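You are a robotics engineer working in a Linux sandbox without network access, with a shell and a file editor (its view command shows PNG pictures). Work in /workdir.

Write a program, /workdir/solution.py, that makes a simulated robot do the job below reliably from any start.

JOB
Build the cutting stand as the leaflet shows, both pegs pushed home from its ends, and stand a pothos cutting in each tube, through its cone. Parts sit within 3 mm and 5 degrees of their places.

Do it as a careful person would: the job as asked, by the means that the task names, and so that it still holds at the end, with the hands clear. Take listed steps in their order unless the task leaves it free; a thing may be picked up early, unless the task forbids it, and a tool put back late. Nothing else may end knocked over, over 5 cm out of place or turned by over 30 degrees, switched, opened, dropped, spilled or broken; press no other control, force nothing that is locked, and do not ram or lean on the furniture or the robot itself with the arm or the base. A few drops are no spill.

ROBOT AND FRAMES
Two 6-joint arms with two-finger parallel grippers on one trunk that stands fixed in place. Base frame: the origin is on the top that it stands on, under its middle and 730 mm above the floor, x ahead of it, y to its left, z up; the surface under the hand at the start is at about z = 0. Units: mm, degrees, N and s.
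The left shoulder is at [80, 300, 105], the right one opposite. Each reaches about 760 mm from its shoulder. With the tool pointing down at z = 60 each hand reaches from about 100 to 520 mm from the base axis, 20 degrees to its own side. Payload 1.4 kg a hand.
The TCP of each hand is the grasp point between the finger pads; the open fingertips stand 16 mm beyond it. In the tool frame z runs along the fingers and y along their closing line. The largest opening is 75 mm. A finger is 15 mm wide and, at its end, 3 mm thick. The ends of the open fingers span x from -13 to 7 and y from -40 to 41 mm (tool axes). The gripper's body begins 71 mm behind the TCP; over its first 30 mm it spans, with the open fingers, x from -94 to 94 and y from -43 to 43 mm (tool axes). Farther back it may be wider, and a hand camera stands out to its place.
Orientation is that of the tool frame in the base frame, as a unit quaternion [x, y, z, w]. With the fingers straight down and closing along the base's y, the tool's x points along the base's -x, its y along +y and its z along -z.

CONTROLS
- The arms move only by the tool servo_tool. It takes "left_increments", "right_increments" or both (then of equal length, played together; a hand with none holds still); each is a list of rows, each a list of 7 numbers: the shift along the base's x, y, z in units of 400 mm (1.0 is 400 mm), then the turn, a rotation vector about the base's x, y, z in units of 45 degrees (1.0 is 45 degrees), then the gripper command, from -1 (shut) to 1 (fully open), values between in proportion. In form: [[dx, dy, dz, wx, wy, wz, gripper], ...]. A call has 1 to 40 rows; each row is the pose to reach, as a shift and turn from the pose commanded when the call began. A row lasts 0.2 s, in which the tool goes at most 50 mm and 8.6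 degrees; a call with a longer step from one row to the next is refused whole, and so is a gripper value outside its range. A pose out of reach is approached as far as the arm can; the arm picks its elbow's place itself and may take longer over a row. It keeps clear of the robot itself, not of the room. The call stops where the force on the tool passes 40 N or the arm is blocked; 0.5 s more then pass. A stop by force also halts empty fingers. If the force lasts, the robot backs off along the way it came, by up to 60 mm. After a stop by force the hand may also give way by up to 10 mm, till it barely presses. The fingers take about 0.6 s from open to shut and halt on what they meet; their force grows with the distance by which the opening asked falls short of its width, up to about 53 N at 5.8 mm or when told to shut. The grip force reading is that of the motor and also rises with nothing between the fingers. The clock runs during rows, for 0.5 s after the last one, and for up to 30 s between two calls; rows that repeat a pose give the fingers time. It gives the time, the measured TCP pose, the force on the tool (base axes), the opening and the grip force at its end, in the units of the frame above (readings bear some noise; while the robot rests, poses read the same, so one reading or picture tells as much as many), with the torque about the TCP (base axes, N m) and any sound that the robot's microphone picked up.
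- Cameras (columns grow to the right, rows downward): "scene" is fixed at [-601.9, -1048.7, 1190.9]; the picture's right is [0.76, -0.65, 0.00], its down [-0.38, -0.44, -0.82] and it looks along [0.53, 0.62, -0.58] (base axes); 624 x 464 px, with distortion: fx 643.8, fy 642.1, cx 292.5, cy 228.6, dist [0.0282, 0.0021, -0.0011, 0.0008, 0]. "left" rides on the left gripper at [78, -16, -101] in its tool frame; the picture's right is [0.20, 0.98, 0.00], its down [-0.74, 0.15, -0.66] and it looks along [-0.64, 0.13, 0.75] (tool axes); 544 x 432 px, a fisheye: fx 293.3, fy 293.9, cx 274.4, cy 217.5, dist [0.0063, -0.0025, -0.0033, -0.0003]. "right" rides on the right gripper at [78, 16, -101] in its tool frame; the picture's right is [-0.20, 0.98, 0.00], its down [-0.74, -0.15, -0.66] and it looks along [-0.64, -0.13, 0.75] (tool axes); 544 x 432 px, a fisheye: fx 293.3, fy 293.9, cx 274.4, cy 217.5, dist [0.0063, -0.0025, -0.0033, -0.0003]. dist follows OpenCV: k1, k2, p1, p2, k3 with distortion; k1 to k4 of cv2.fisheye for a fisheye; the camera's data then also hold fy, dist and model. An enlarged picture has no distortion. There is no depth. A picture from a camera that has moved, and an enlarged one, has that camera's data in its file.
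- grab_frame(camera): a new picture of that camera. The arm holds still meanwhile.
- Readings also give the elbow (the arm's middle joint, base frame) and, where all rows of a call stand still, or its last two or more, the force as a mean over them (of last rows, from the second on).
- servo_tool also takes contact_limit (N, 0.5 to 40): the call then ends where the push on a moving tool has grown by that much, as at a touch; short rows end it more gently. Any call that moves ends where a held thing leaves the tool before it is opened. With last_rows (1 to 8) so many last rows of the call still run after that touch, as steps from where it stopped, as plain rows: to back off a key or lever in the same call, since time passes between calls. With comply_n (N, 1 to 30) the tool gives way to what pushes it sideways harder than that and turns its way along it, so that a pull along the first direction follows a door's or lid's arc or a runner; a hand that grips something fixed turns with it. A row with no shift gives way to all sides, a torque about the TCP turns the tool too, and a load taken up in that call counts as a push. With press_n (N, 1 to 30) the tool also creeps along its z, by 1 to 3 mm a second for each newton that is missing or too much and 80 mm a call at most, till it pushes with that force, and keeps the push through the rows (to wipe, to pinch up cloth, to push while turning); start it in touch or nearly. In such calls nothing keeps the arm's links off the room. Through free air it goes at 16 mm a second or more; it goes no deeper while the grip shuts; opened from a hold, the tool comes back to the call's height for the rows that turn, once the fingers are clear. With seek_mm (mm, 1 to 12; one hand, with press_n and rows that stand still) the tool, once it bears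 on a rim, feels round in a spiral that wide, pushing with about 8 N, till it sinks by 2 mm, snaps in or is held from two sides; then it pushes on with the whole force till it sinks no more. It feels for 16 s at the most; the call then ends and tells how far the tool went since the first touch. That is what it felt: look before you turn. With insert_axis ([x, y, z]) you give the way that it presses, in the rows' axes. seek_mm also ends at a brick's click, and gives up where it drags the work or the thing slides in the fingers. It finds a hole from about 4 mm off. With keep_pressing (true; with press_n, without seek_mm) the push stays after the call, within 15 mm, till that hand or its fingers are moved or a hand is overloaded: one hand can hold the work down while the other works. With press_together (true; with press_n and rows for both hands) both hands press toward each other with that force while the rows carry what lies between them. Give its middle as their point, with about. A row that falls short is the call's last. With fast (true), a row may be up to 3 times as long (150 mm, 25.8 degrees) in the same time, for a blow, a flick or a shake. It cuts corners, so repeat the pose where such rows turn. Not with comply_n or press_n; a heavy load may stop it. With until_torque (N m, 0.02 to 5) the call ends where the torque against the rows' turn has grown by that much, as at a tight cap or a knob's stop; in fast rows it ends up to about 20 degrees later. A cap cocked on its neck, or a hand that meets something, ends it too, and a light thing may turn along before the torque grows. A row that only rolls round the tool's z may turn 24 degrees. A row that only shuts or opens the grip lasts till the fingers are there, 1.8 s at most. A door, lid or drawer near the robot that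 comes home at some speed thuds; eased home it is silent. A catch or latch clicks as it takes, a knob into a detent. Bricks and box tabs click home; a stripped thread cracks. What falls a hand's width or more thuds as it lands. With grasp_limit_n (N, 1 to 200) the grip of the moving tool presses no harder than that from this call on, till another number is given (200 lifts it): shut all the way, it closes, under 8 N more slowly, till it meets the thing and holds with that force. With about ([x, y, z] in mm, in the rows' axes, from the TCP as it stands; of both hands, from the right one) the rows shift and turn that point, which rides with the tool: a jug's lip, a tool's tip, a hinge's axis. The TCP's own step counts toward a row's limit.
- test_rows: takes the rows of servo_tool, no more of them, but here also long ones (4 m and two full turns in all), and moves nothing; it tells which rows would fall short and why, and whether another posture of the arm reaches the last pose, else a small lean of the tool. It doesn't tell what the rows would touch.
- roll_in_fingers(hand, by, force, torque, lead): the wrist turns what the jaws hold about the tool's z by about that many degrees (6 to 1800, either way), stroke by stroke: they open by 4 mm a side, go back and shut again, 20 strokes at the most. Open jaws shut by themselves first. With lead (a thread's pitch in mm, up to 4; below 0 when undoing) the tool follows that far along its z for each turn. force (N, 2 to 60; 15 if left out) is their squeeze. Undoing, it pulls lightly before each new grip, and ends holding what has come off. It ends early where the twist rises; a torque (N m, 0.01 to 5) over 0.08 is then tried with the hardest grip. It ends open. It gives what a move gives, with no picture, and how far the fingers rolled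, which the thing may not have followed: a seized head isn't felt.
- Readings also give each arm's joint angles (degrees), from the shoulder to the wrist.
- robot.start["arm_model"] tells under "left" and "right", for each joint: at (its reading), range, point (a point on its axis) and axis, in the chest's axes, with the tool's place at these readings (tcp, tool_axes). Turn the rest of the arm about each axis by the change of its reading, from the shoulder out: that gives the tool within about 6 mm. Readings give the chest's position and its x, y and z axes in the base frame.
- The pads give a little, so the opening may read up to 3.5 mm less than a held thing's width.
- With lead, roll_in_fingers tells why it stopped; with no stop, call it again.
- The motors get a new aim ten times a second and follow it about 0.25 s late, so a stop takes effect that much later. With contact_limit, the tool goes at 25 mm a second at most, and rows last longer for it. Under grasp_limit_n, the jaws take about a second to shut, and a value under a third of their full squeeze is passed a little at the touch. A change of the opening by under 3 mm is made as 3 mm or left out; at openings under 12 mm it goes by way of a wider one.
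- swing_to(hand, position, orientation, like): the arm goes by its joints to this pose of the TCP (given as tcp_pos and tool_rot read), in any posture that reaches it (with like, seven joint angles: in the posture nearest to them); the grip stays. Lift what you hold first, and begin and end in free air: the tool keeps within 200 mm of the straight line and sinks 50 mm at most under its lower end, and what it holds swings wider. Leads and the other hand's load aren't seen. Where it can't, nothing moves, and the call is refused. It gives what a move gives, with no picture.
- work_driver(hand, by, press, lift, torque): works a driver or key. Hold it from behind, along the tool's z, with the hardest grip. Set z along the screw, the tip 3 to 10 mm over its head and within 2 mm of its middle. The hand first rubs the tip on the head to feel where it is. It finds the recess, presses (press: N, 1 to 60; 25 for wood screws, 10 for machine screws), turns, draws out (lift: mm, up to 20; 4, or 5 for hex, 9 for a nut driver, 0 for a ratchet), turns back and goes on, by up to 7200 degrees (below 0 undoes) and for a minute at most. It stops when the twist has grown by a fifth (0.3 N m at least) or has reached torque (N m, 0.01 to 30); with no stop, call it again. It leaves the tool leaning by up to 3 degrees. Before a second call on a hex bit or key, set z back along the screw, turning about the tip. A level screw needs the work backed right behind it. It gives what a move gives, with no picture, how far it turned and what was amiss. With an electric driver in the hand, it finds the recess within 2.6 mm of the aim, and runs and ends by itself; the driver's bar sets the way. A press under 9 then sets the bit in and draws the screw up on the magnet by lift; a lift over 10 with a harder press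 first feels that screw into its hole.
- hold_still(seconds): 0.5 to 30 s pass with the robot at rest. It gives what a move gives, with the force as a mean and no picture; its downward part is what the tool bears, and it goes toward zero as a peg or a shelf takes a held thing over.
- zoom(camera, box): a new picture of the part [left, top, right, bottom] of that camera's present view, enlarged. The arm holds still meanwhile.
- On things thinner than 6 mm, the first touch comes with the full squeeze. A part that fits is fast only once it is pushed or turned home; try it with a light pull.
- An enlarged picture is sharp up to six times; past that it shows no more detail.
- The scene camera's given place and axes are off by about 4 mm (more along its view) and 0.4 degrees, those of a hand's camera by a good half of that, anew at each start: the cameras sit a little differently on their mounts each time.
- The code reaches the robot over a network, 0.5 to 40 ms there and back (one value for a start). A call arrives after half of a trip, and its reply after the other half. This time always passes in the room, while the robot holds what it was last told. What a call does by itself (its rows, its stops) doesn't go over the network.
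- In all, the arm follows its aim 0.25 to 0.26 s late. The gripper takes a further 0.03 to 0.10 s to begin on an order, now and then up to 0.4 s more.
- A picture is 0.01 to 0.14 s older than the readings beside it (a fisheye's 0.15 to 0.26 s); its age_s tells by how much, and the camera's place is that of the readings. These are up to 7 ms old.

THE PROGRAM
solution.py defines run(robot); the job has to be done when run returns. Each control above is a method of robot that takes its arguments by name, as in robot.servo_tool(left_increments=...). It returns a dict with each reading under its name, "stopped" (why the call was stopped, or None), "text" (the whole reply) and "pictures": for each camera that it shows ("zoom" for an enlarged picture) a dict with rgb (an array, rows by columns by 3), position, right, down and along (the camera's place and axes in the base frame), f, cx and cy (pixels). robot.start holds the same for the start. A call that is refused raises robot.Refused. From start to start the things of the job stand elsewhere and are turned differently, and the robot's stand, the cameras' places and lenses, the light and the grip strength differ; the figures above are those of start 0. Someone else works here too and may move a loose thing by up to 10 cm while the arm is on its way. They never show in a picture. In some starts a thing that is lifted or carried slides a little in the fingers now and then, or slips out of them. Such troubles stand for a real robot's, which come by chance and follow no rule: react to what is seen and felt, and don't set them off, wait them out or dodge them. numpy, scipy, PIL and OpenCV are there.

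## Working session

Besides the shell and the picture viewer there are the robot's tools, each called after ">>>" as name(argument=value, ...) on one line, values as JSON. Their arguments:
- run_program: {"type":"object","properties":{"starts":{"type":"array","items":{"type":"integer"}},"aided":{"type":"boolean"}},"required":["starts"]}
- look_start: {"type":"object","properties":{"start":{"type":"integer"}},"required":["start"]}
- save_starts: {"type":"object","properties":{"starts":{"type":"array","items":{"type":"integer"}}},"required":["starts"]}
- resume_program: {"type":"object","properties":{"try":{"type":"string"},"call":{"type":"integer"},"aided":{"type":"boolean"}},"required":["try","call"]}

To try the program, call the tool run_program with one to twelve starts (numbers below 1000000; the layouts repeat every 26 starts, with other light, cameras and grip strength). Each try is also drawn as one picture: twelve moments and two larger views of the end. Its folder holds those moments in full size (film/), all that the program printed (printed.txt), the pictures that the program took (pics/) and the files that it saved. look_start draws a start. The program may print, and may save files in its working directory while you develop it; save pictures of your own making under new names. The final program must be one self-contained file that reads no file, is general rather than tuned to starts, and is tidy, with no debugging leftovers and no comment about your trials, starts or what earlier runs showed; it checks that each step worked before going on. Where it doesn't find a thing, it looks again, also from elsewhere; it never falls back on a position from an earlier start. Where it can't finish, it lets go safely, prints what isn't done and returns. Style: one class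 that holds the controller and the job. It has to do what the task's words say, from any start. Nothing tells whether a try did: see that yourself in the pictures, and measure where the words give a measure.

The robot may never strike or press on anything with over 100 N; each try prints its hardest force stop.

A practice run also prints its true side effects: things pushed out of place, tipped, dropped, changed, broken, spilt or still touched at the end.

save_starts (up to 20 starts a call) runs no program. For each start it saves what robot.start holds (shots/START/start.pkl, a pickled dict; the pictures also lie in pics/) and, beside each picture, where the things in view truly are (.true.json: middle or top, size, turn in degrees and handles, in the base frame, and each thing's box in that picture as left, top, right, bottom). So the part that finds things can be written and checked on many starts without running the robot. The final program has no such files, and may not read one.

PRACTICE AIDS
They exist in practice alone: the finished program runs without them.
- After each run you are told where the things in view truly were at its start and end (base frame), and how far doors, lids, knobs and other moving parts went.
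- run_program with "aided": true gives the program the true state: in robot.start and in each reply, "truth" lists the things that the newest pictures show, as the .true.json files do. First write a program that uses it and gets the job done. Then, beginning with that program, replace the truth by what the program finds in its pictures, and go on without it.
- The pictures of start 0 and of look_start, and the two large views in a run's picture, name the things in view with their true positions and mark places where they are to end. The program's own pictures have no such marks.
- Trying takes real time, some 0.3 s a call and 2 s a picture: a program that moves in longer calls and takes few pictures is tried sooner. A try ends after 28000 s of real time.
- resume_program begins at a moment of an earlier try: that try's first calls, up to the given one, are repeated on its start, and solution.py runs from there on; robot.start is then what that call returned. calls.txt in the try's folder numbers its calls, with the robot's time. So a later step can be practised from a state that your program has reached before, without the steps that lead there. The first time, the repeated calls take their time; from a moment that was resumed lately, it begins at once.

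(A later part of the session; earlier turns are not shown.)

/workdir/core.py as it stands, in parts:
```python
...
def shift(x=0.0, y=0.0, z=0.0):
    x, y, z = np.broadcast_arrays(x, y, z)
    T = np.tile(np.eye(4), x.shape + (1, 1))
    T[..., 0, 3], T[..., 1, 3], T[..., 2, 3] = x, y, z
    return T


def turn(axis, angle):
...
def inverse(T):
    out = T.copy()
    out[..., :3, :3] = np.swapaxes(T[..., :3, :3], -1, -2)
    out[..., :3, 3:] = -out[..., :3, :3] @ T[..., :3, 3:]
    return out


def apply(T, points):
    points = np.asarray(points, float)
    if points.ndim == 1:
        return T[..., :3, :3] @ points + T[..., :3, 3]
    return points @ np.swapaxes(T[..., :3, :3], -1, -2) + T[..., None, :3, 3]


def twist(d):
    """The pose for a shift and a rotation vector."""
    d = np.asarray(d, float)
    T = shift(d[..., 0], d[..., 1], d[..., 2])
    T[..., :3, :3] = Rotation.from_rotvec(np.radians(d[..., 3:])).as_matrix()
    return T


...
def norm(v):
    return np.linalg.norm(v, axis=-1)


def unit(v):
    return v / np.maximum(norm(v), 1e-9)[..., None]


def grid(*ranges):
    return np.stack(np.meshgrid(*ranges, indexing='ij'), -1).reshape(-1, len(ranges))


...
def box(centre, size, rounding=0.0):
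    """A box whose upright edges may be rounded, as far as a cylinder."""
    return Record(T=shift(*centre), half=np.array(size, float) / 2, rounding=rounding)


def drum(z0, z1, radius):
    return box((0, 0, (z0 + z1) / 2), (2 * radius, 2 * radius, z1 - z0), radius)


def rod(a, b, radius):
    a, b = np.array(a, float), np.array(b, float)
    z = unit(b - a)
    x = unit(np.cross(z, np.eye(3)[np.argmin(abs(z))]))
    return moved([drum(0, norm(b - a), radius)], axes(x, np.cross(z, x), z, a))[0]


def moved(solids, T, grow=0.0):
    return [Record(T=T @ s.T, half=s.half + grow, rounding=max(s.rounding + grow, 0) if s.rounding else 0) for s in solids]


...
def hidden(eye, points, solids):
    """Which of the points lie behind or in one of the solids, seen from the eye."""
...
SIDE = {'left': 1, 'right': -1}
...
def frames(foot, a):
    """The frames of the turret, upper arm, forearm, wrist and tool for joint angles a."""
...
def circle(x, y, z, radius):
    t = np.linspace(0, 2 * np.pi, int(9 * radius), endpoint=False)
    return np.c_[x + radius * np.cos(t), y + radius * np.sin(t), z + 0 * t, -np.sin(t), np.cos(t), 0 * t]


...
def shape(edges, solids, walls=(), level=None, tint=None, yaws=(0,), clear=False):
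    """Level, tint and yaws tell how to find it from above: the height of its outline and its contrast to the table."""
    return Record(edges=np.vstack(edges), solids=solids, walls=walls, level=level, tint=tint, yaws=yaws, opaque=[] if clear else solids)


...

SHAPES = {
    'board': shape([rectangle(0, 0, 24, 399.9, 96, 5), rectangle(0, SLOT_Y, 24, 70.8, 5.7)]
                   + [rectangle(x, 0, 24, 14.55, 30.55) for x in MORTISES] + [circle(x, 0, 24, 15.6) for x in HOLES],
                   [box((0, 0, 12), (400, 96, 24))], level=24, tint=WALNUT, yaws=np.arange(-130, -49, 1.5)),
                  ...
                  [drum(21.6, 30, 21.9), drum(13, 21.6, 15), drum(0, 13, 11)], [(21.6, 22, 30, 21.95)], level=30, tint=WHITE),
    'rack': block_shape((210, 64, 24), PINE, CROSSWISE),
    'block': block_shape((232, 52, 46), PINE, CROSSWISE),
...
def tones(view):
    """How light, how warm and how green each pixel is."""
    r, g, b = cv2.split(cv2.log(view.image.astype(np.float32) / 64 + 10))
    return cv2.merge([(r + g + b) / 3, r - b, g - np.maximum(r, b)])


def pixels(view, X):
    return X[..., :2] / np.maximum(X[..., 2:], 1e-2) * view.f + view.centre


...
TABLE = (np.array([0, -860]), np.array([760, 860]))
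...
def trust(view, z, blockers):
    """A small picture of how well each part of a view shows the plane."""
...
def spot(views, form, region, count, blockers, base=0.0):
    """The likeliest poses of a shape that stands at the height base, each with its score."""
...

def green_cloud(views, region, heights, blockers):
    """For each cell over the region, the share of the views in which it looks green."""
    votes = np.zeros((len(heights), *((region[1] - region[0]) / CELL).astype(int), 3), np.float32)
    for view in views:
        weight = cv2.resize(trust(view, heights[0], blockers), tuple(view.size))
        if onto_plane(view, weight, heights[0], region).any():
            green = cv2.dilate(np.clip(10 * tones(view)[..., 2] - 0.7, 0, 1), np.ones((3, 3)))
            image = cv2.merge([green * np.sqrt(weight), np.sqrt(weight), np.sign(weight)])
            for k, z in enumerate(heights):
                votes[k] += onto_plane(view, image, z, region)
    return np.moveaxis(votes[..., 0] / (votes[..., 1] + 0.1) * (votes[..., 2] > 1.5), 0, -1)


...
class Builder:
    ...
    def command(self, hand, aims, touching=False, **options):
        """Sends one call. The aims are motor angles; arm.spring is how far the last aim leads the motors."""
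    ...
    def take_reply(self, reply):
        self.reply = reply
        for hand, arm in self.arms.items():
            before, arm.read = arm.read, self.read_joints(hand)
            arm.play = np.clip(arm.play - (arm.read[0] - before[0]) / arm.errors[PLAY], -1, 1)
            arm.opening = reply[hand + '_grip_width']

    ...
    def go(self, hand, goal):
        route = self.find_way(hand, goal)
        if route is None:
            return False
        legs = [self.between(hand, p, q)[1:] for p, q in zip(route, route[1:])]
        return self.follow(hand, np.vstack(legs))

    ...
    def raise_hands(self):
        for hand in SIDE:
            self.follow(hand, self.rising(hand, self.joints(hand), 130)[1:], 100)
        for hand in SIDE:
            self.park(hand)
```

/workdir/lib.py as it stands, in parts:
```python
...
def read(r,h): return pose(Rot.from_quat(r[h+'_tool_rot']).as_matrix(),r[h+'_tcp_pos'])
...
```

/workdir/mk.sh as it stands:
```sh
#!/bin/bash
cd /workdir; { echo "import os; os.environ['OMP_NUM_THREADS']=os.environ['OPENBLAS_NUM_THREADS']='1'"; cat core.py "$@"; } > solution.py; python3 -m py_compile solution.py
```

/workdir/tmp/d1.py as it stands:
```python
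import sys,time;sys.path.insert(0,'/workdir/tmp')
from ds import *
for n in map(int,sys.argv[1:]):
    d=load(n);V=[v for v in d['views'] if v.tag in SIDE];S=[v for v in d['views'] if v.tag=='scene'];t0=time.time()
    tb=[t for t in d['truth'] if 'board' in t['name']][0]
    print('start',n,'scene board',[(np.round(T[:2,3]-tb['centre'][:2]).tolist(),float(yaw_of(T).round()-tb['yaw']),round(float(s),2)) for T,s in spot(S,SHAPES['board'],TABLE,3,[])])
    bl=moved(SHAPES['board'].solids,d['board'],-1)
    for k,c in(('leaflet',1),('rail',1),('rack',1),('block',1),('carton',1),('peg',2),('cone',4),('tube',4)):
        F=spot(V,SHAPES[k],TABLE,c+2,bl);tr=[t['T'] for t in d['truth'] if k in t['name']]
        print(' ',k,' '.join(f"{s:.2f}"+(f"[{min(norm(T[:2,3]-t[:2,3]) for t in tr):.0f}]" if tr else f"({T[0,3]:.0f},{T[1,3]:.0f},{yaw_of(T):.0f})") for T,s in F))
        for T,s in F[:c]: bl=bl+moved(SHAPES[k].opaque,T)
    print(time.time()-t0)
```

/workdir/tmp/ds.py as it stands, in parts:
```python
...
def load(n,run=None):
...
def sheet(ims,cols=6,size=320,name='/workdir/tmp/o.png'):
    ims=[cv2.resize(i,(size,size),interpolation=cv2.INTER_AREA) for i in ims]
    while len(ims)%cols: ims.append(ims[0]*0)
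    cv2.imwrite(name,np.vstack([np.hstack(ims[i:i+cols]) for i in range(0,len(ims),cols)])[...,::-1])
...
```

View /workdir/tmp/o.png

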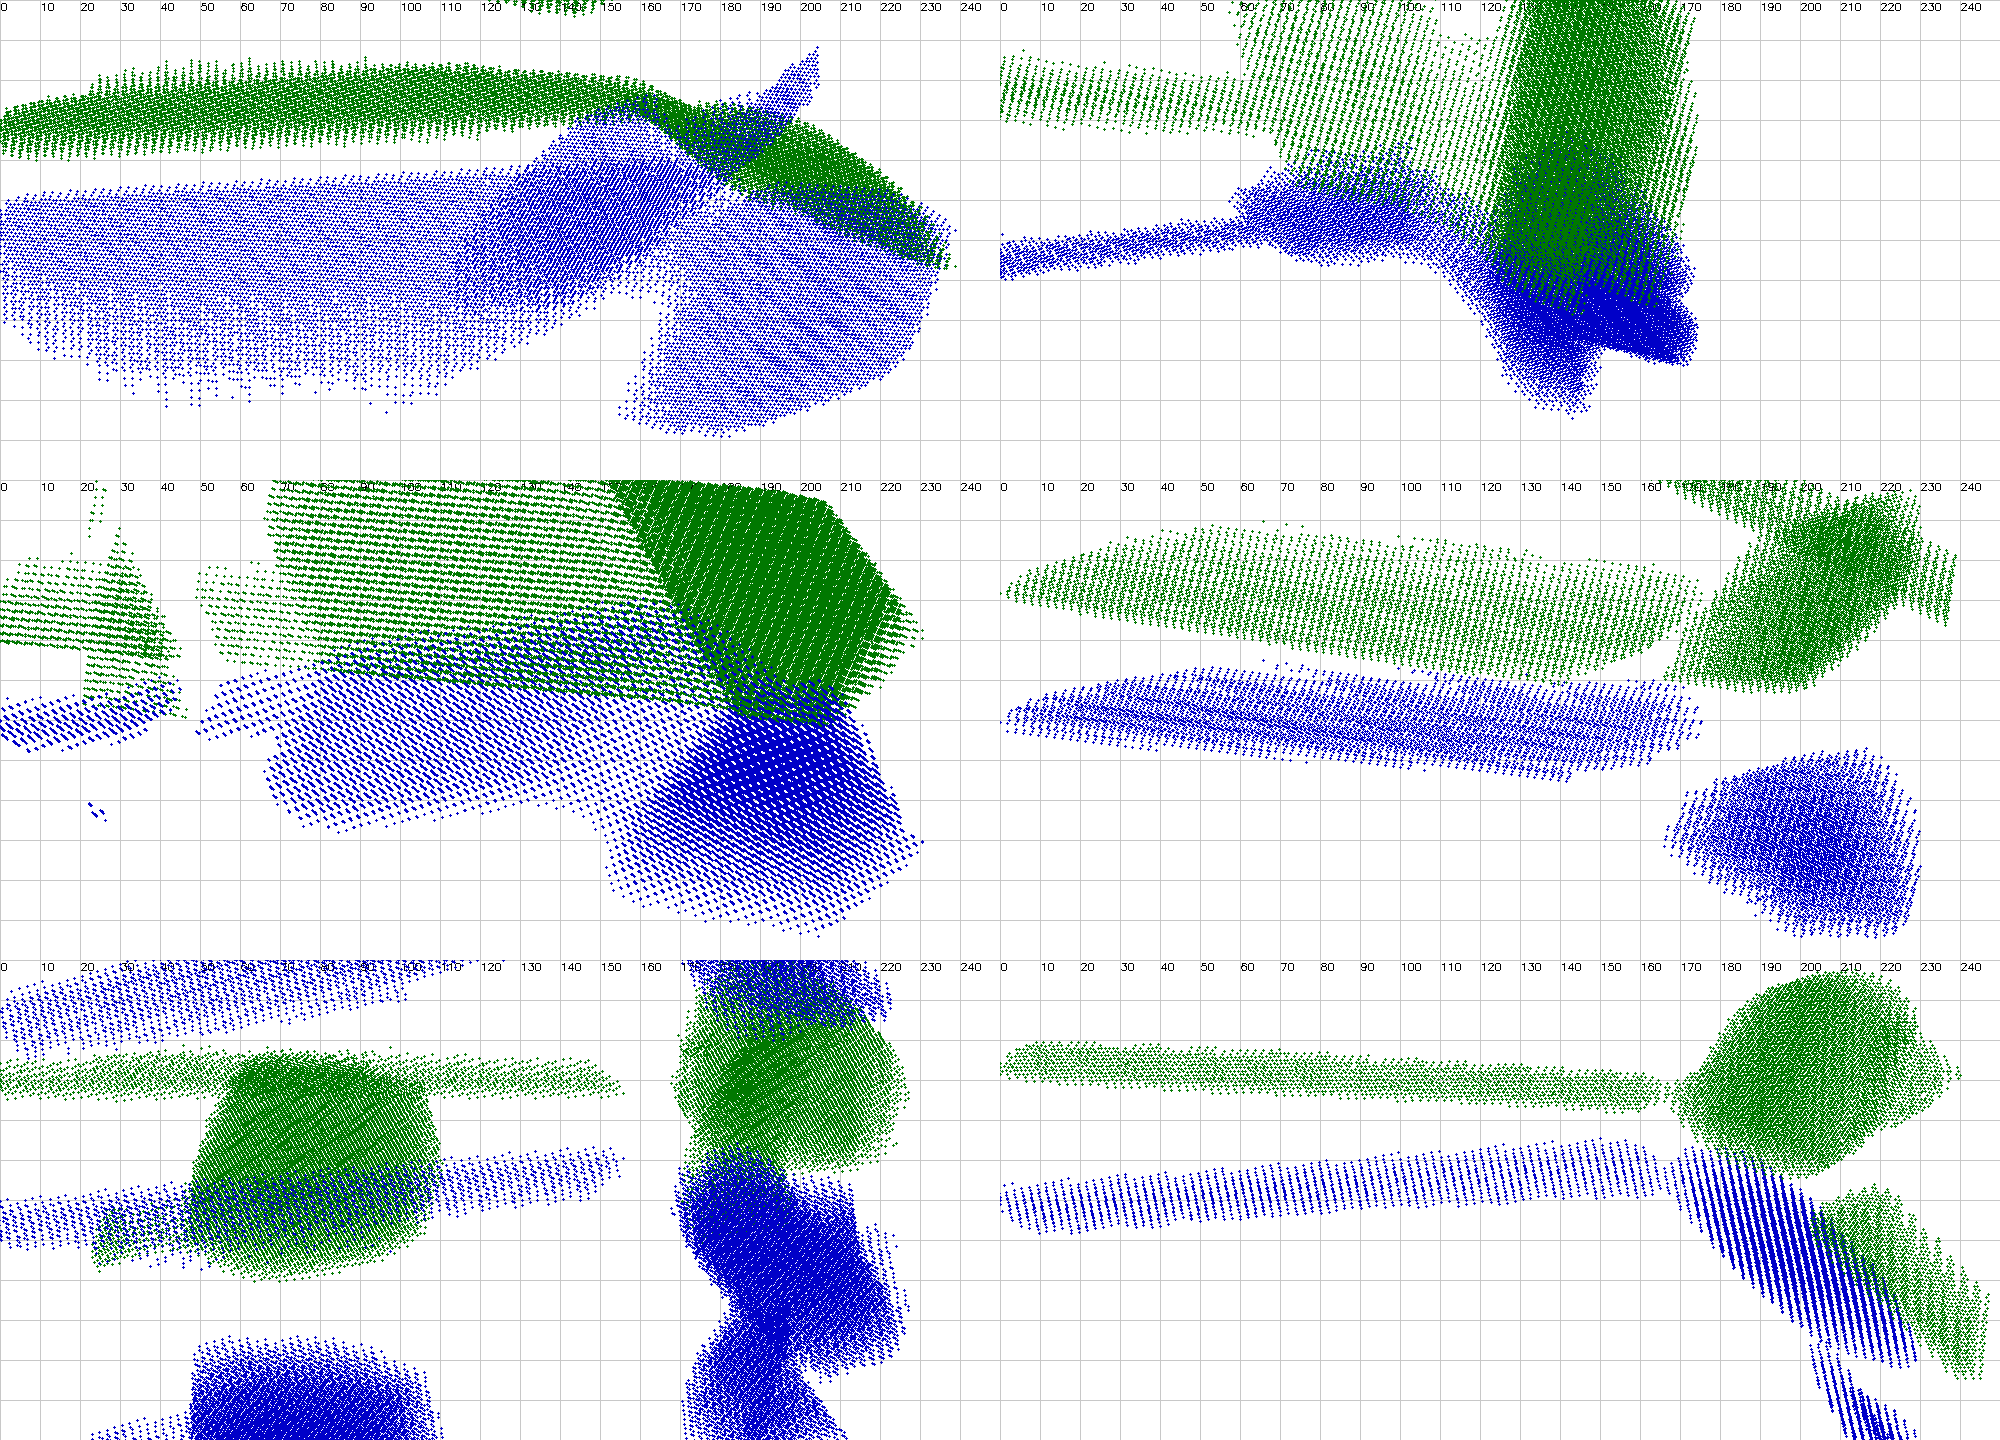

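```bash
cd /workdir; python3 - <<'E'
s=open('core.py').read()
a=s.index('def green_cloud');b=s.index('#CLASS')
s=s[:a]+'''# ---------------------------------------------------------------- cuttings

# Marks on a cutting that look green, with their weights; those below zero lie just beside it.
CUTTING_MARKS = np.vstack([
    grid((0,), (0,), np.linspace(2, STEM, 16), (1,)), [(0, 8, 171, 1), (0, 0, -5, -1), (0, 0, -10, -0.5), (0, -3, 174, -0.5)],
    np.c_[apply(LEAF, grid((-0.7, 0, 0.7), (0,), (0, 1, 2, 3))[:, [0, 1, 0]] * (17, 0, 0) + np.tile([(0, 0, z) for z in (8, 18, 28, 38)], (3, 1))), np.full(12, 0.5)],
    np.c_[apply(LEAF, [(0, 0, 52)]), 1]])


def green_maps(views, blockers, z=5):
    """For each view, how green its pixels are and whether they tell anything."""
    out = []
    for view in views:
        known = cv2.resize(np.sign(trust(view, z, blockers)), tuple(view.size))
        out.append(cv2.merge([np.clip(10 * tones(view)[..., 2] - 0.4, 0, 1) * known, known]))
    return out


def greenness(views, maps, poses):
    """How well a cutting at each of the poses suits the views."""
    points, total = apply(poses, CUTTING_MARKS[:, :3]), np.full((len(poses), len(CUTTING_MARKS), 2), (0.1, 0.3))
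    for view, chart in zip(views, maps):
        uv = pixels(view, apply(inverse(view.C), points))
        total += cv2.remap(chart, uv.astype(np.float32), None, cv2.INTER_LINEAR)
    return total[..., 0] / total[..., 1] @ CUTTING_MARKS[:, 3] / CUTTING_MARKS[:, 3].clip(0).sum()


def fit_cutting(views, maps, T, doubt, rng, lying=True):
    """Moves a cutting, from within about doubt mm, to where it suits the views best."""
    middle = shift(z=STEM / 2)
    mean, spread = np.zeros(6), np.diag(np.array([1, 1, 1, 0.6, 0.6, 3]) * doubt) ** 2
    for blur in (doubt, doubt / 2, 1.0):
        soft = [cv2.GaussianBlur(m, (0, 0), blur * v.f / norm(v.C[:3, 3] - T[:3, 3])) for v, m in zip(views, maps)]
        for _ in range(7):
            steps = rng.multivariate_normal(mean, spread, 300)
            poses = T @ middle @ twist(steps) @ inverse(middle)
            lowest = apply(poses, CUTTING_OUTLINE)[..., 2].min(1)
            scores = greenness(views, soft, poses) + lying * (0.01 * lowest.clip(max=0) - 0.001 * lowest.clip(0, 25))
            best = steps[np.argsort(scores)[-30:]]
            mean, spread = best.mean(0), 0.4 * spread + 0.8 * np.cov(best.T)
    T = T @ middle @ twist(mean) @ inverse(middle)
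    return T, greenness(views, [cv2.dilate(m, np.ones((3, 3))) for m in maps], T[None])[0]


def stem_guesses(view, chart):
    """Poses for a cutting along each thin green line of a view."""
    size = int(11 * view.f / (1.3 * view.C[2, 3])) | 1
    mask = (chart[..., 0] > 0.5).astype(np.uint8)
    leaves = cv2.dilate(cv2.morphologyEx(mask, cv2.MORPH_OPEN, np.ones((size, size))), np.ones((size, size)))
    lines = cv2.HoughLinesP(mask & ~leaves, 1, np.pi / 360, 4 * size, minLineLength=5 * size, maxLineGap=2 * size)
    kept, heights = [], grid((3, 12, 25, 45, 70, 100), (3, 12, 24, 40))
    for ends in sorted([] if lines is None else lines.reshape(-1, 2, 2), key=lambda e: -norm(e[1] - e[0])):
        if all(abs(np.linalg.det([unit(k[1] - k[0]), ends.mean(0) - k[0]])) > size for k in kept):
            kept.append(ends)
    out = []
    for ends in kept + [k[::-1] for k in kept]:
        rays = np.c_[(ends - view.centre) / view.f, (1, 1)] @ view.C[:3, :3].T
        points = view.C[:3, 3] + rays * ((heights - view.C[2, 3]) / rays[:, 2])[..., None]
        way = unit(points[:, 1] - points[:, 0])
        along = turn('z', np.degrees(np.arctan2(way[:, 1], way[:, 0]))) @ turn('y', np.degrees(np.arccos(way[:, 2])))
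        out.append(((shift(*points[:, 0].T) @ along)[:, None] @ turn('z', np.arange(0, 360, 30))).reshape(-1, 4, 4))
    return out


def spot_cuttings(views, region, count, blockers, rng):
    """The likeliest poses of lying cuttings, each with its score."""
    maps = green_maps(views, blockers)
    soft = [cv2.GaussianBlur(cv2.dilate(m, np.ones((3, 3))), (0, 0), 2) for m in maps]
    guesses = [poses[greenness(views, soft, poses).argmax()] for v, m in zip(views, maps) for poses in stem_guesses(v, m)]
    guesses = np.array([T for T in guesses if ((T[:2, 3] > region[0] - 80) & (T[:2, 3] < region[1] + 80)).all()])
    found = []
    for _ in range(count if len(guesses) else 0):
        order = np.argsort(-greenness(views, soft, guesses))[:2]
        found.append(max((fit_cutting(views, maps, guesses[i], 4, rng) for i in order), key=lambda result: result[1]))
        for view, *charts in zip(views, maps, soft):
            erase_cutting(view, charts, found[-1][0])
    return found


def erase_cutting(view, charts, T):
    """Takes the green of a cutting that is accounted for out of a view's maps."""
    X = apply(inverse(view.C) @ T, CUTTING_OUTLINE)
    if (X[:, 2] > 30).all():
        uv, mask = pixels(view, X).astype(np.int32), np.zeros(view.size[::-1], np.uint8)
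        cv2.fillPoly(mask, [uv[2:]], 1)
        cv2.polylines(mask, [uv], False, 1, int(11 * view.f / X[:, 2].mean()) + 1)
        for chart in charts:
            chart[..., 0] *= 1 - mask


'''+s[b:]
s=s.replace('''
SHAPES = {
''','''STEM = 160
LEAF = shift(0, 17, 182) @ turn('x', -40)
CUTTING_OUTLINE = np.vstack([(0, 0, 0), (0, 0, STEM), apply(LEAF, [
    (0, 0, 0), (16, 0, 4), (23, 0, 18), (18, 0, 36), (0, 0, 62), (-18, 0, 36), (-23, 0, 18), (-16, 0, 4), (0, 0, 0)])])

SHAPES = {
''')
s=s.replace('''    'rack': block''','''    'cutting': shape([circle(0, 0, 0, 2.7)], [drum(0, STEM, 2.7), rod((0, 0, STEM), LEAF[:3, 3], 2.5)]
                     + moved([box((0, 0, 22), (44, 8, 40)), box((0, 0, 50), (20, 8, 20))], LEAF), [(0, 2.7, STEM, 2.7)]),
    'rack': block''')
s=s.replace('''    np.c_[apply(LEAF, grid((-0.7, 0, 0.7), (0,), (0, 1, 2, 3))[:, [0, 1, 0]] * (17, 0, 0) + np.tile([(0, 0, z) for z in (8, 18, 28, 38)], (3, 1))), np.full(12, 0.5)],
''','''    np.c_[apply(LEAF, grid((-14, 0, 14), (0,), (8, 17, 26, 35))), np.full(12, 0.5)],
''')
open('core.py','w').write(s)
E
cat > tmp/d3.py <<'E'
import sys,time;sys.path.insert(0,'/workdir/tmp')
from ds import *
out=[]
for n in map(int,sys.argv[1:]):
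    d=load(n);V=[v for v in d['views'] if v.tag in SIDE];t0=time.time()
    bl=[]
    for k in('leaflet','carton'): bl+=moved(SHAPES[k].solids,spot(V,SHAPES[k],TABLE,1,[])[0][0],5)
    t0=time.time();F=spot_cuttings(V,TABLE,5,bl,np.random.default_rng(0));tr=[t for t in d['truth'] if 'poth' in t['name']]
    print('start',n,round(time.time()-t0,1))
    for T,s in F:
        c=apply(T,(0,27,114.5));t=min(tr,key=lambda t:norm(t['T'][:2,3]-c[:2]));print('  ',round(s,2),T[:3,3].round(),T[2,:3],'tilt',np.degrees(np.arccos(T[2,2])).round(),t['tilt'],apply(inverse(T),np.r_[t['T'][:2,3],t['centre'][2]]).round())
    for T,s in F[:4]:
        P=apply(T,CUTTING_OUTLINE);sc=[((lambda uv:(uv>0).all(1)&(uv<v.size).all(1))(pixels(v,apply(inverse(v.C),P)))&~hidden(v.C[:3,3],P,v.blockers)).mean()-norm(v.C[:3,3]-P[1])/2000 for v in V]
        v=V[np.argmax(sc)];uv=pixels(v,apply(inverse(v.C),P));c=(uv.min(0)+uv.max(0))/2;k=300/(np.ptp(uv,axis=0).max()+30)
        im=cv2.warpAffine(v.rgb,np.array([[k,0,150-k*c[0]],[0,k,150-k*c[1]]]),(300,300));cv2.polylines(im,[((uv-c)*k*16+2400).astype(np.int32)],False,(255,0,0),1,cv2.LINE_AA,4);out.append(im)
sheet(out,7,270)
E
OMP_NUM_THREADS=1 python3 tmp/d3.py 0 3 5 6 9 13 16
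```

```text
start 0 6.9
   0.95 [286. 155.  16.] [ 0.7  -0.71  0.12] tilt 83.0 85 [-180. -136.  243.]
   0.96 [350. 497.   3.] [-0.98  0.17  0.08] tilt 86.0 85 [  2.  31. 114.]
   0.93 [612. 704.   0.] [-0.98  0.18  0.1 ] tilt 84.0 85 [  2.  26. 117.]
   0.54 [158. 374.  62.] [-0.43  0.82 -0.38] tilt 113.0 85 [67. 12. 73.]
   0.69 [ 40. 468.   6.] [-0.69  0.72  0.04] tilt 88.0 85 [ 15.  20. 118.]
start 3 6.7
   0.96 [ 273. -174.    2.] [-0.74  0.67  0.02] tilt 89.0 90 [  2.  25. 116.]
   0.94 [452. -10.   4.] [-0.97  0.22  0.06] tilt 86.0 85 [  2.  27. 115.]
   0.95 [394. -31.   3.] [-0.77  0.63 -0.02] tilt 91.0 85 [-46. -34. 122.]
   0.91 [ 78. 107.  -0.] [-0.77  0.64 -0.  ] tilt 90.0 90 [ -1.  30. 114.]
   0.35 [643. 659.  83.] [-0.33  0.85 -0.41] tilt 114.0 85 [ -38. -339. -501.]
start 5 6.7
   0.97 [648. 391.   5.] [-0.99  0.13  0.08] tilt 85.0 85 [  3.  26. 114.]
   0.97 [455. 255.   5.] [-0.99  0.15  0.07] tilt 86.0 87 [  4.  92. -11.]
   0.92 [428.  74.  24.] [-0.65 -0.76  0.09] tilt 85.0 87 [ -2.  28. 114.]
   0.81 [540. 426.   5.] [-0.99  0.08  0.09] tilt 85.0 85 [  2.  27. 112.]
   0.55 [640. 842. 130.] [-0.29  0.86 -0.42] tilt 115.0 85 [ -52. -278. -262.]
start 6 7.3
   0.95 [471. 629.   2.] [-0.74  0.67  0.  ] tilt 90.0 85 [-100.  -92.   89.]
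   0.94 [293. 777.   3.] [-0.99 -0.02  0.11] tilt 84.0 85 [ -1.  28. 113.]
   0.92 [ 79. 664.   3.] [-0.99 -0.02  0.11] tilt 83.0 85 [  1.  28. 113.]
   0.92 [151. 801.   9.] [-0.99  0.08  0.08] tilt 86.0 85 [  5.  27. 109.]
   0.1 [118. 637.  26.] [-0.78  0.61 -0.13] tilt 97.0 85 [-10. -20.  59.]
start 9 6.2
   0.92 [375. 186.   0.] [-0.26 -0.94  0.23] tilt 77.0 85 [-17.  18. 115.]
   0.95 [595. 250.   4.] [-0.99  0.14  0.08] tilt 85.0 85 [  2.  30. 112.]
   0.8 [662. 352.   5.] [-0.65 -0.74  0.18] tilt 80.0 79 [  1.  29. 122.]
   0.48 [695. 906.  79.] [ 0.13 -0.99 -0.08] tilt 95.0 85 [ 164.  130. -511.]
   0.21 [618. 826.  71.] [-0.53  0.75 -0.4 ] tilt 114.0 85 [-230. -348. -210.]
start 13 6.9
   0.95 [522. 608.   2.] [-0.7   0.71  0.01] tilt 89.0 90 [  3.  27. 115.]
   0.95 [330. 519.   5.] [ 0.68  0.73 -0.02] tilt 91.0 124 [-118.  173.   91.]
   0.9 [216. 496.  94.] [-0.1   0.82 -0.57] tilt 124.0 124 [ -2.  25. 114.]
   0.52 [451. 296. 103.] [ 0.01  0.77 -0.64] tilt 130.0 83 [ -0. -41. 101.]
   0.54 [ 578. -509.  126.] [-0.62  0.46 -0.64] tilt 130.0 83 [ 616. -212. -561.]
start 16 6.4
   0.93 [ 357. -271.    3.] [-0.99  0.09  0.09] tilt 85.0 80 [ 40.   0. 423.]
   0.93 [301. 242.   2.] [-0.99  0.02  0.1 ] tilt 84.0 85 [ -1.  28. 113.]
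   0.94 [709. 143.  83.] [ 0.1   0.88 -0.47] tilt 118.0 124 [  3.  27. 121.]
   0.73 [341. 164.   0.] [0.2  0.87 0.46] tilt 63.0 80 [-22.  -9.  31.]
   0.43 [302. 119.  53.] [-0.5   0.8  -0.33] tilt 109.0 85 [ -7.  29. 199.]
```

View /workdir/tmp/o.png

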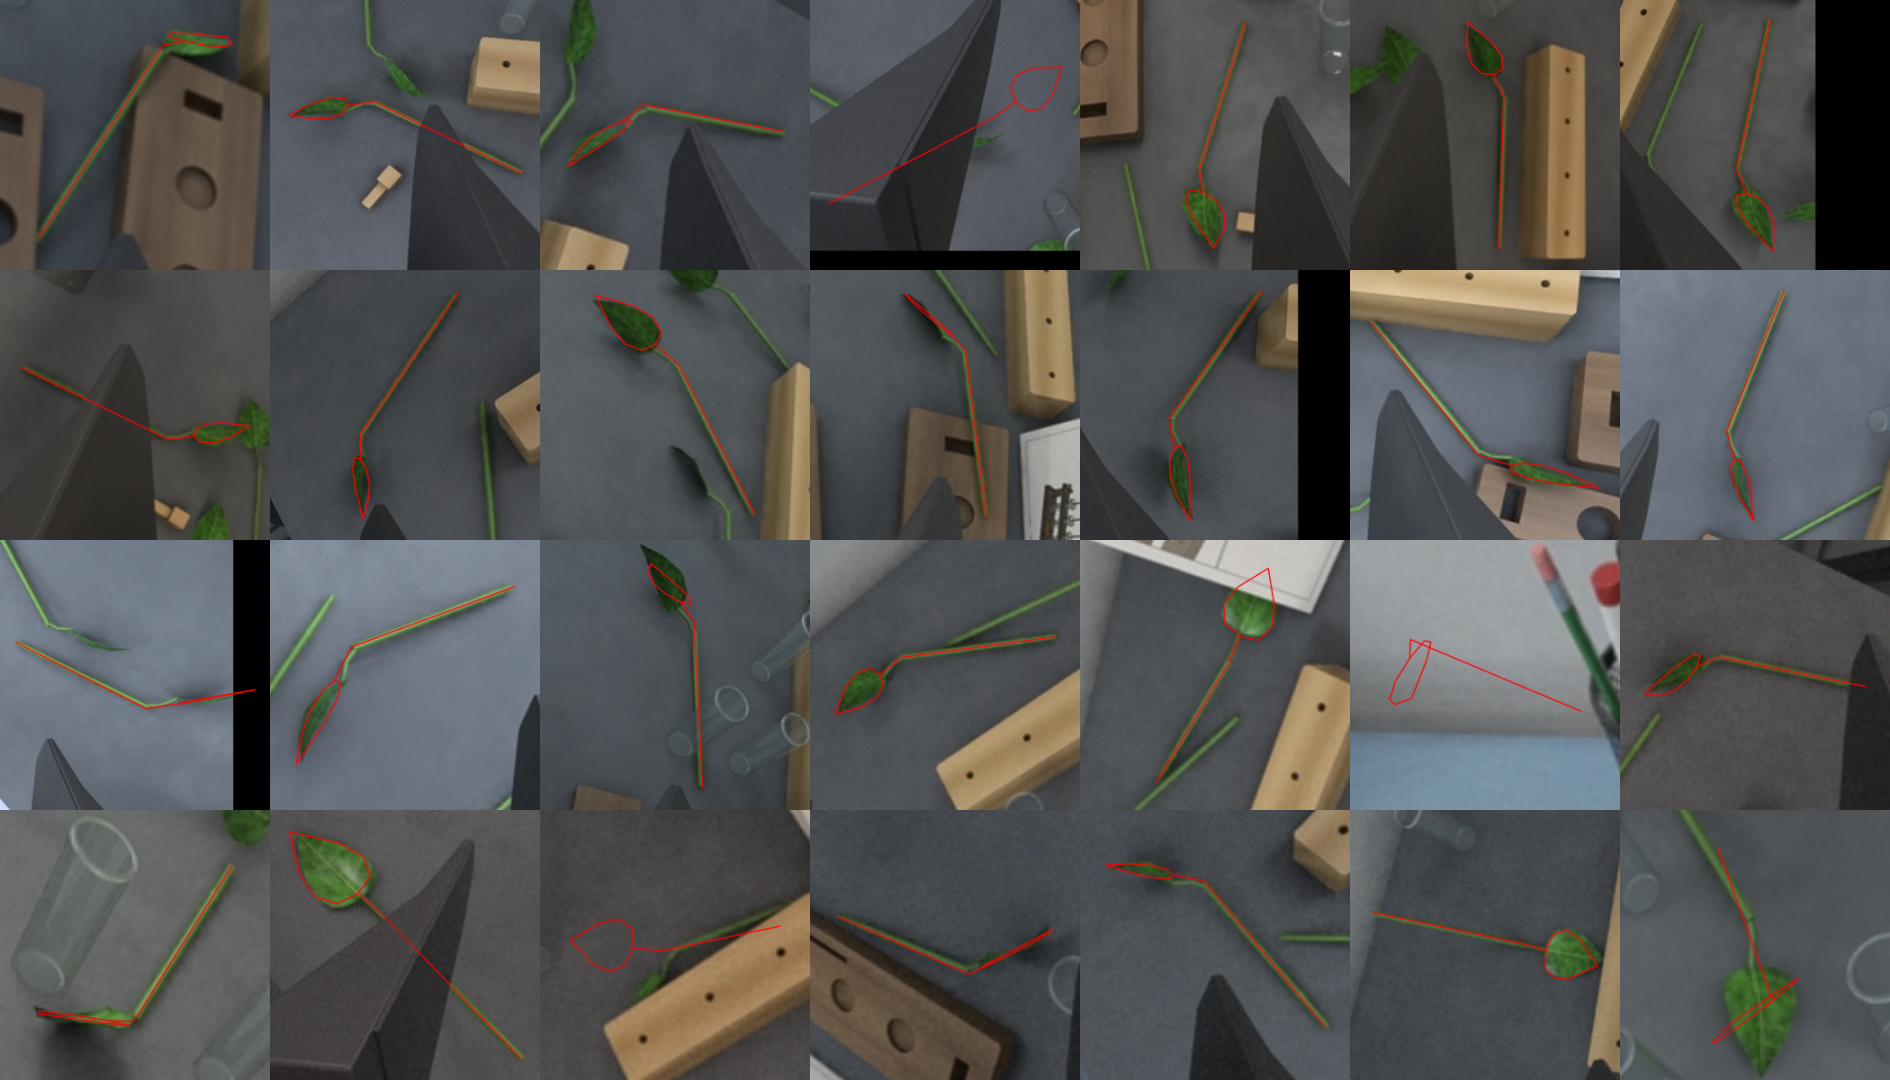

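```bash
cd /workdir
cat > dev_probe.py <<'E'

import pickle
def run(robot):
    b=Builder(robot);b.raise_hands();rng=np.random.default_rng(1);L=[]
    h='right';arm=b.arms[h]
    for base in([10,20,75,70,10,20.],[20,45,60,30,-20,-40.],[-10,0,110,50,30,80.]):
        b.go(h,np.array(base));aim=arm.read+arm.spring
        for k in range(45):
            s=rng.choice([.15,.4,1.2]);step=rng.normal(size=6)*s
            if k%3==0: step+=np.where(rng.random(6)<.6,-np.sign(aim-arm.read)*1.8*arm.friction,0)
            arm.spring=aim-arm.read;aim=aim+step
            b.command(h,np.array([aim]*2),touching=True);r=b.reply
            L.append((aim.copy(),arm.read.copy(),np.r_[r[h+'_contact_force'],r[h+'_torque']]))
            if k%9==8:
                b.take_reply(robot.hold_still(seconds=1.5));r=b.reply;L.append((aim.copy(),arm.read.copy(),np.r_[r[h+'_contact_force'],r[h+'_torque']]))
        arm.spring=aim-arm.read;L.append(None)
    pickle.dump(L,open('log.pkl','wb'))
E
./mk.sh dev_probe.py
```

```text
(no output)
```

>>> run_program(starts=[9,13])

```text
start 9: the program ran to its end; ended at 170 s after 155 calls; force stops 0; side effects: none; picture: runs/010_start9/film.png
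truly, at the start (base frame, mm): walnut base board middle [408.0, -60.0, 12.0], turned -97.0 degrees; walnut rail middle [288.0, -50.0, 8.0], turned -90.0 degrees; walnut upright middle [515.0, -362.0, 64.0], turned -87.0 degrees; locking peg middle [499.0, 471.0, 9.0], turned 76.0 degrees; walnut upright middle [518.0, -422.0, 64.0], turned -87.0 degrees; locking peg middle [452.0, -335.0, 9.0], turned -79.0 degrees; brass name plate middle [521.0, -497.0, 28.0], turned -87.0 degrees; glass tube middle [412.0, 221.0, 53.0], turned -107.0 degrees; ceramic cone middle [181.0, -79.0, 15.0], turned -18.0 degrees; pothos cutting middle [637.0, 229.0, 4.0], turned 169.0 degrees; glass tube middle [346.0, 220.0, 53.0], turned -169.0 degrees; ceramic cone middle [414.0, -537.0, 15.0], turned -18.0 degrees; pothos cutting middle [625.0, 362.0, 15.0], turned 99.0 degrees; glass tube middle [428.0, 341.0, 53.0], turned 176.0 degrees; ceramic cone middle [155.0, -224.0, 15.0], turned 55.0 degrees; pothos cutting middle [324.0, 290.0, 15.0], turned 139.0 degrees
truly, at the end (base frame, mm): walnut base board middle [408.0, -60.0, 12.0], turned -97.0 degrees; walnut rail middle [288.0, -50.0, 8.0], turned -90.0 degrees; walnut upright middle [515.0, -362.0, 64.0], turned -87.0 degrees; locking peg middle [499.0, 471.0, 9.0], turned 76.0 degrees; walnut upright middle [518.0, -422.0, 64.0], turned -87.0 degrees; locking peg middle [452.0, -335.0, 9.0], turned -79.0 degrees; brass name plate middle [521.0, -497.0, 28.0], turned -87.0 degrees; glass tube middle [412.0, 221.0, 53.0], turned -107.0 degrees; ceramic cone middle [181.0, -79.0, 15.0], turned -18.0 degrees; pothos cutting middle [637.0, 229.0, 4.0], turned 169.0 degrees; glass tube middle [346.0, 220.0, 53.0], turned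 -169.0 degrees; ceramic cone middle [414.0, -537.0, 15.0], turned -18.0 degrees; pothos cutting middle [625.0, 362.0, 15.0], turned 99.0 degrees; glass tube middle [428.0, 341.0, 53.0], turned 176.0 degrees; ceramic cone middle [155.0, -224.0, 15.0], turned 55.0 degrees; pothos cutting middle [324.0, 290.0, 15.0], turned 139.0 degrees

start 13: the program ran to its end; ended at 184 s after 157 calls; force stops 1, the hardest at 264 N; side effects: none; picture: runs/010_start13/film.png
truly, at the start (base frame, mm): walnut base board middle [363.0, 0.0, 12.0], turned -90.0 degrees; walnut rail middle [239.0, -28.0, 8.0], turned -94.0 degrees; walnut upright middle [445.0, -291.0, 64.0], turned -88.0 degrees; locking peg middle [148.0, 281.0, 9.0], turned -168.0 degrees; walnut upright middle [447.0, -351.0, 64.0], turned -88.0 degrees; locking peg middle [156.0, -344.0, 9.0], turned -113.0 degrees; brass name plate middle [449.0, -426.0, 28.0], turned -88.0 degrees; glass tube middle [337.0, 353.0, 53.0], turned -162.0 degrees; ceramic cone middle [633.0, -233.0, 15.0], turned -116.0 degrees; pothos cutting middle [412.0, 569.0, 20.0], turned -82.0 degrees; glass tube middle [584.0, 491.0, 53.0], turned -38.0 degrees; ceramic cone middle [289.0, -482.0, 15.0], turned -84.0 degrees; pothos cutting middle [108.0, 489.0, 50.0], turned -85.0 degrees; glass tube middle [230.0, 365.0, 53.0], turned -9.0 degrees; ceramic cone middle [307.0, -361.0, 15.0], turned 22.0 degrees; pothos cutting middle [482.0, 336.0, 7.0], turned -3.0 degrees
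truly, at the end (base frame, mm): walnut base board middle [363.0, 0.0, 12.0], turned -90.0 degrees; walnut rail middle [239.0, -28.0, 8.0], turned -94.0 degrees; walnut upright middle [445.0, -291.0, 64.0], turned -89.0 degrees; locking peg middle [148.0, 281.0, 9.0], turned -168.0 degrees; walnut upright middle [447.0, -351.0, 64.0], turned -88.0 degrees; locking peg middle [156.0, -344.0, 9.0], turned -113.0 degrees; brass name plate middle [449.0, -426.0, 28.0], turned -88.0 degrees; glass tube middle [337.0, 353.0, 53.0], turned -162.0 degrees; ceramic cone middle [633.0, -233.0, 15.0], turned -116.0 degrees; pothos cutting middle [412.0, 569.0, 20.0], turned -82.0 degrees; glass tube middle [584.0, 491.0, 53.0], turned -38.0 degrees; ceramic cone middle [289.0, -482.0, 15.0], turned -84.0 degrees; pothos cutting middle [108.0, 489.0, 50.0], turned -85.0 degrees; glass tube middle [230.0, 365.0, 53.0], turned -9.0 degrees; pothos cutting middle [482.0, 337.0, 2.0], turned 0.0 degrees; glass tube middle [372.0, 273.0, 53.0], turned 104.0 degrees
```

```bash
cd /workdir; grep -n -i -E "stop|force" runs/010_start13/calls.txt | head; sed -n 104,110p runs/010_start13/calls.txt; python3 - <<'E'
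import pickle,numpy as np
from core import *
np.set_printoptions(precision=2,suppress=True,linewidth=190)
L=pickle.load(open('runs/010_start13/log.pkl','rb'));foot=shift(60,-300)
last=None
for i,l in enumerate(L):
    if l is None: print('---',i);continue
    T=frames(foot,l[1])[-1]
    if i<2 or L[i-1] is None or norm(l[2][:3])>9 or abs(l[0]-l[1]).max()>2.2: print(i,T[:3,3],frames(foot,l[0])[-1][:3,3],l[2],l[0]-l[1])
E
```

```text
104 121.0 s servo_tool
105 122.0 s servo_tool
106 124.0 s hold_still
107 131.3 s servo_tool
108 132.3 s servo_tool
109 133.2 s servo_tool
110 134.2 s servo_tool
0 [ 452.5 -243.6  167.1] [ 452.51 -245.38  173.54] [ 3.7   1.    0.5  -0.01  0.03 -0.02] [-0.36 -0.69 -0.41  0.15 -0.38 -0.54]
1 [ 452.39 -243.79  167.4 ] [ 451.43 -245.91  173.56] [ 0.1   0.1   0.5  -0.04 -0.01 -0.04] [-0.39 -0.9  -0.08  0.08 -0.41 -0.55]
--- 50
51 [641.79 -71.6  202.6 ] [638.67 -65.11 185.36] [-3.2  -0.2   3.5  -0.03 -0.15 -0.01] [ 0.47  1.1   0.67  0.24 -0.69 -0.  ]
67 [613.98 -41.11 182.61] [617.68 -22.66 212.67] [ 1.3   0.2   0.4   0.02  0.08 -0.04] [ 1.27 -0.75 -1.44 -3.32 -1.01 -1.98]
68 [613.19 -37.11 183.69] [616.47 -19.09 213.78] [-1.5  -0.5  -0.1   0.04 -0.02  0.03] [ 1.27 -0.1  -3.09 -1.55 -0.95 -2.4 ]
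69 [613.41 -35.68 189.71] [615.88 -16.63 219.09] [-2.3  -1.4  -1.7   0.01 -0.01  0.  ] [ 1.35 -0.36 -2.28 -2.32 -1.05 -2.29]
70 [613.41 -35.49 189.91] [615.88 -16.63 219.09] [-0.8  -0.4  -0.2   0.03  0.02  0.04] [ 1.33 -0.36 -2.27 -2.3  -1.05 -2.29]
77 [601.61 -37.4  157.9 ] [601.53 -18.71 172.23] [-2.7  -1.7  -0.9   0.01 -0.07  0.01] [ 1.24  0.24 -1.86 -0.86 -1.74 -2.33]
78 [595.9 -36.  151.9] [596.99 -21.95 167.21] [ 2.5   1.1   1.4  -0.02  0.   -0.02] [ 0.71 -0.51 -0.63 -1.69 -2.04 -2.25]
83 [591.62 -12.89 131.59] [579.66   0.89 109.91] [-6.6  -3.2   5.5  -0.06 -0.31 -0.1 ] [ 0.82  1.49  0.74  0.76 -3.46 -1.76]
88 [588.31 -13.1  127.3 ] [591.35   3.86 154.5 ] [-1.3  -0.5  -1.1   0.01 -0.03  0.01] [ 0.85 -0.76 -2.07 -1.47 -1.93 -2.25]
89 [590.83 -15.59 129.29] [594.94  -1.38 152.38] [-0.7  -0.3   0.6  -0.06 -0.03  0.04] [ 0.46 -0.62 -1.58 -1.84 -2.24 -1.46]
90 [590.99 -15.81 129.2 ] [594.94  -1.38 152.38] [-1.5  -0.8  -0.4  -0.03  0.    0.01] [ 0.48 -0.66 -1.53 -1.87 -2.25 -1.45]
91 [599.11 -15.7  130.8 ] [599.8   -4.83 114.12] [-4.   -0.5   6.1  -0.05 -0.22 -0.1 ] [ 0.57  1.57  0.94 -2.08 -1.49 -2.23]
92 [601.89 -15.51 131.7 ] [601.49  -6.44 117.73] [-3.9  -0.8   7.3  -0.06 -0.26 -0.12] [ 0.39  1.33  0.6  -1.22 -1.8  -2.46]
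93 [602.1 -15.7 131.6] [603.18  -8.95 118.61] [-5.    0.3   5.8  -0.04 -0.24 -0.08] [ 0.11  1.21  0.7  -1.34 -1.93 -2.71]
95 [612.99 -18.9  135.4 ] [618.08 -27.65 120.69] [-4.6   1.1   4.4  -0.04 -0.16  0.01] [-1.03  1.41 -0.02  0.31 -0.78 -2.33]
96 [613.12 -18.4  134.8 ] [611.94 -15.79 104.48] [-10.3   -2.3    7.7    0.03  -0.4   -0.16] [-0.01  2.78  0.14  0.4  -1.45 -2.52]
97 [613.39 -18.49 135.81] [617.28 -13.38 118.61] [-6.5  -1.3   7.6  -0.01 -0.39 -0.16] [ 0.07  1.94  0.19 -1.34 -1.13 -2.58]
98 [614.21 -19.7  136.5 ] [628.21 -31.53 132.07] [-6.2   0.6   3.9  -0.07 -0.24  0.  ] [-1.37  1.43 -1.02 -0.92  0.23 -2.31]
99 [614.51 -19.9  136.59] [630.81 -33.41 134.78] [-9.7   0.    2.9  -0.05 -0.34  0.01] [-1.53  1.   -0.33 -1.99  0.49 -2.23]
100 [614.51 -19.9  136.69] [630.81 -33.41 134.78] [-8.9   0.4   3.5  -0.04 -0.29 -0.01] [-1.51  1.01 -0.32 -1.99  0.58 -2.23]
--- 101
102 [ 395.   -432.79   85.41] [ 396.76 -431.86   85.81] [-0.3   0.    0.6   0.05  0.04  0.05] [ 0.5   0.82 -1.12  1.06  0.6   0.24]
103 [ 397.63 -440.11   90.28] [ 406.66 -438.82   98.72] [-1.4   0.2  -0.8   0.01  0.06 -0.01] [ 0.48  0.62 -2.24  0.69 -0.34 -0.07]
134 [ 341.72 -535.21   57.98] [ 350.02 -531.64   71.14] [ 0.2  -1.9  -0.7  -0.03 -0.01 -0.04] [ 1.14 -0.58 -2.22  1.95 -0.16 -0.3 ]
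150 [ 333.23 -546.12   26.76] [ 329.26 -539.78   16.53] [ 1.    0.9   9.7   0.25  0.33 -0.06] [0.53 1.02 0.72 0.39 0.26 0.23]
151 [ 333.22 -546.1    26.8 ] [ 329.26 -539.78   16.53] [ 0.    1.    9.3   0.26  0.29 -0.06] [0.53 1.04 0.7  0.41 0.27 0.23]
--- 152
```

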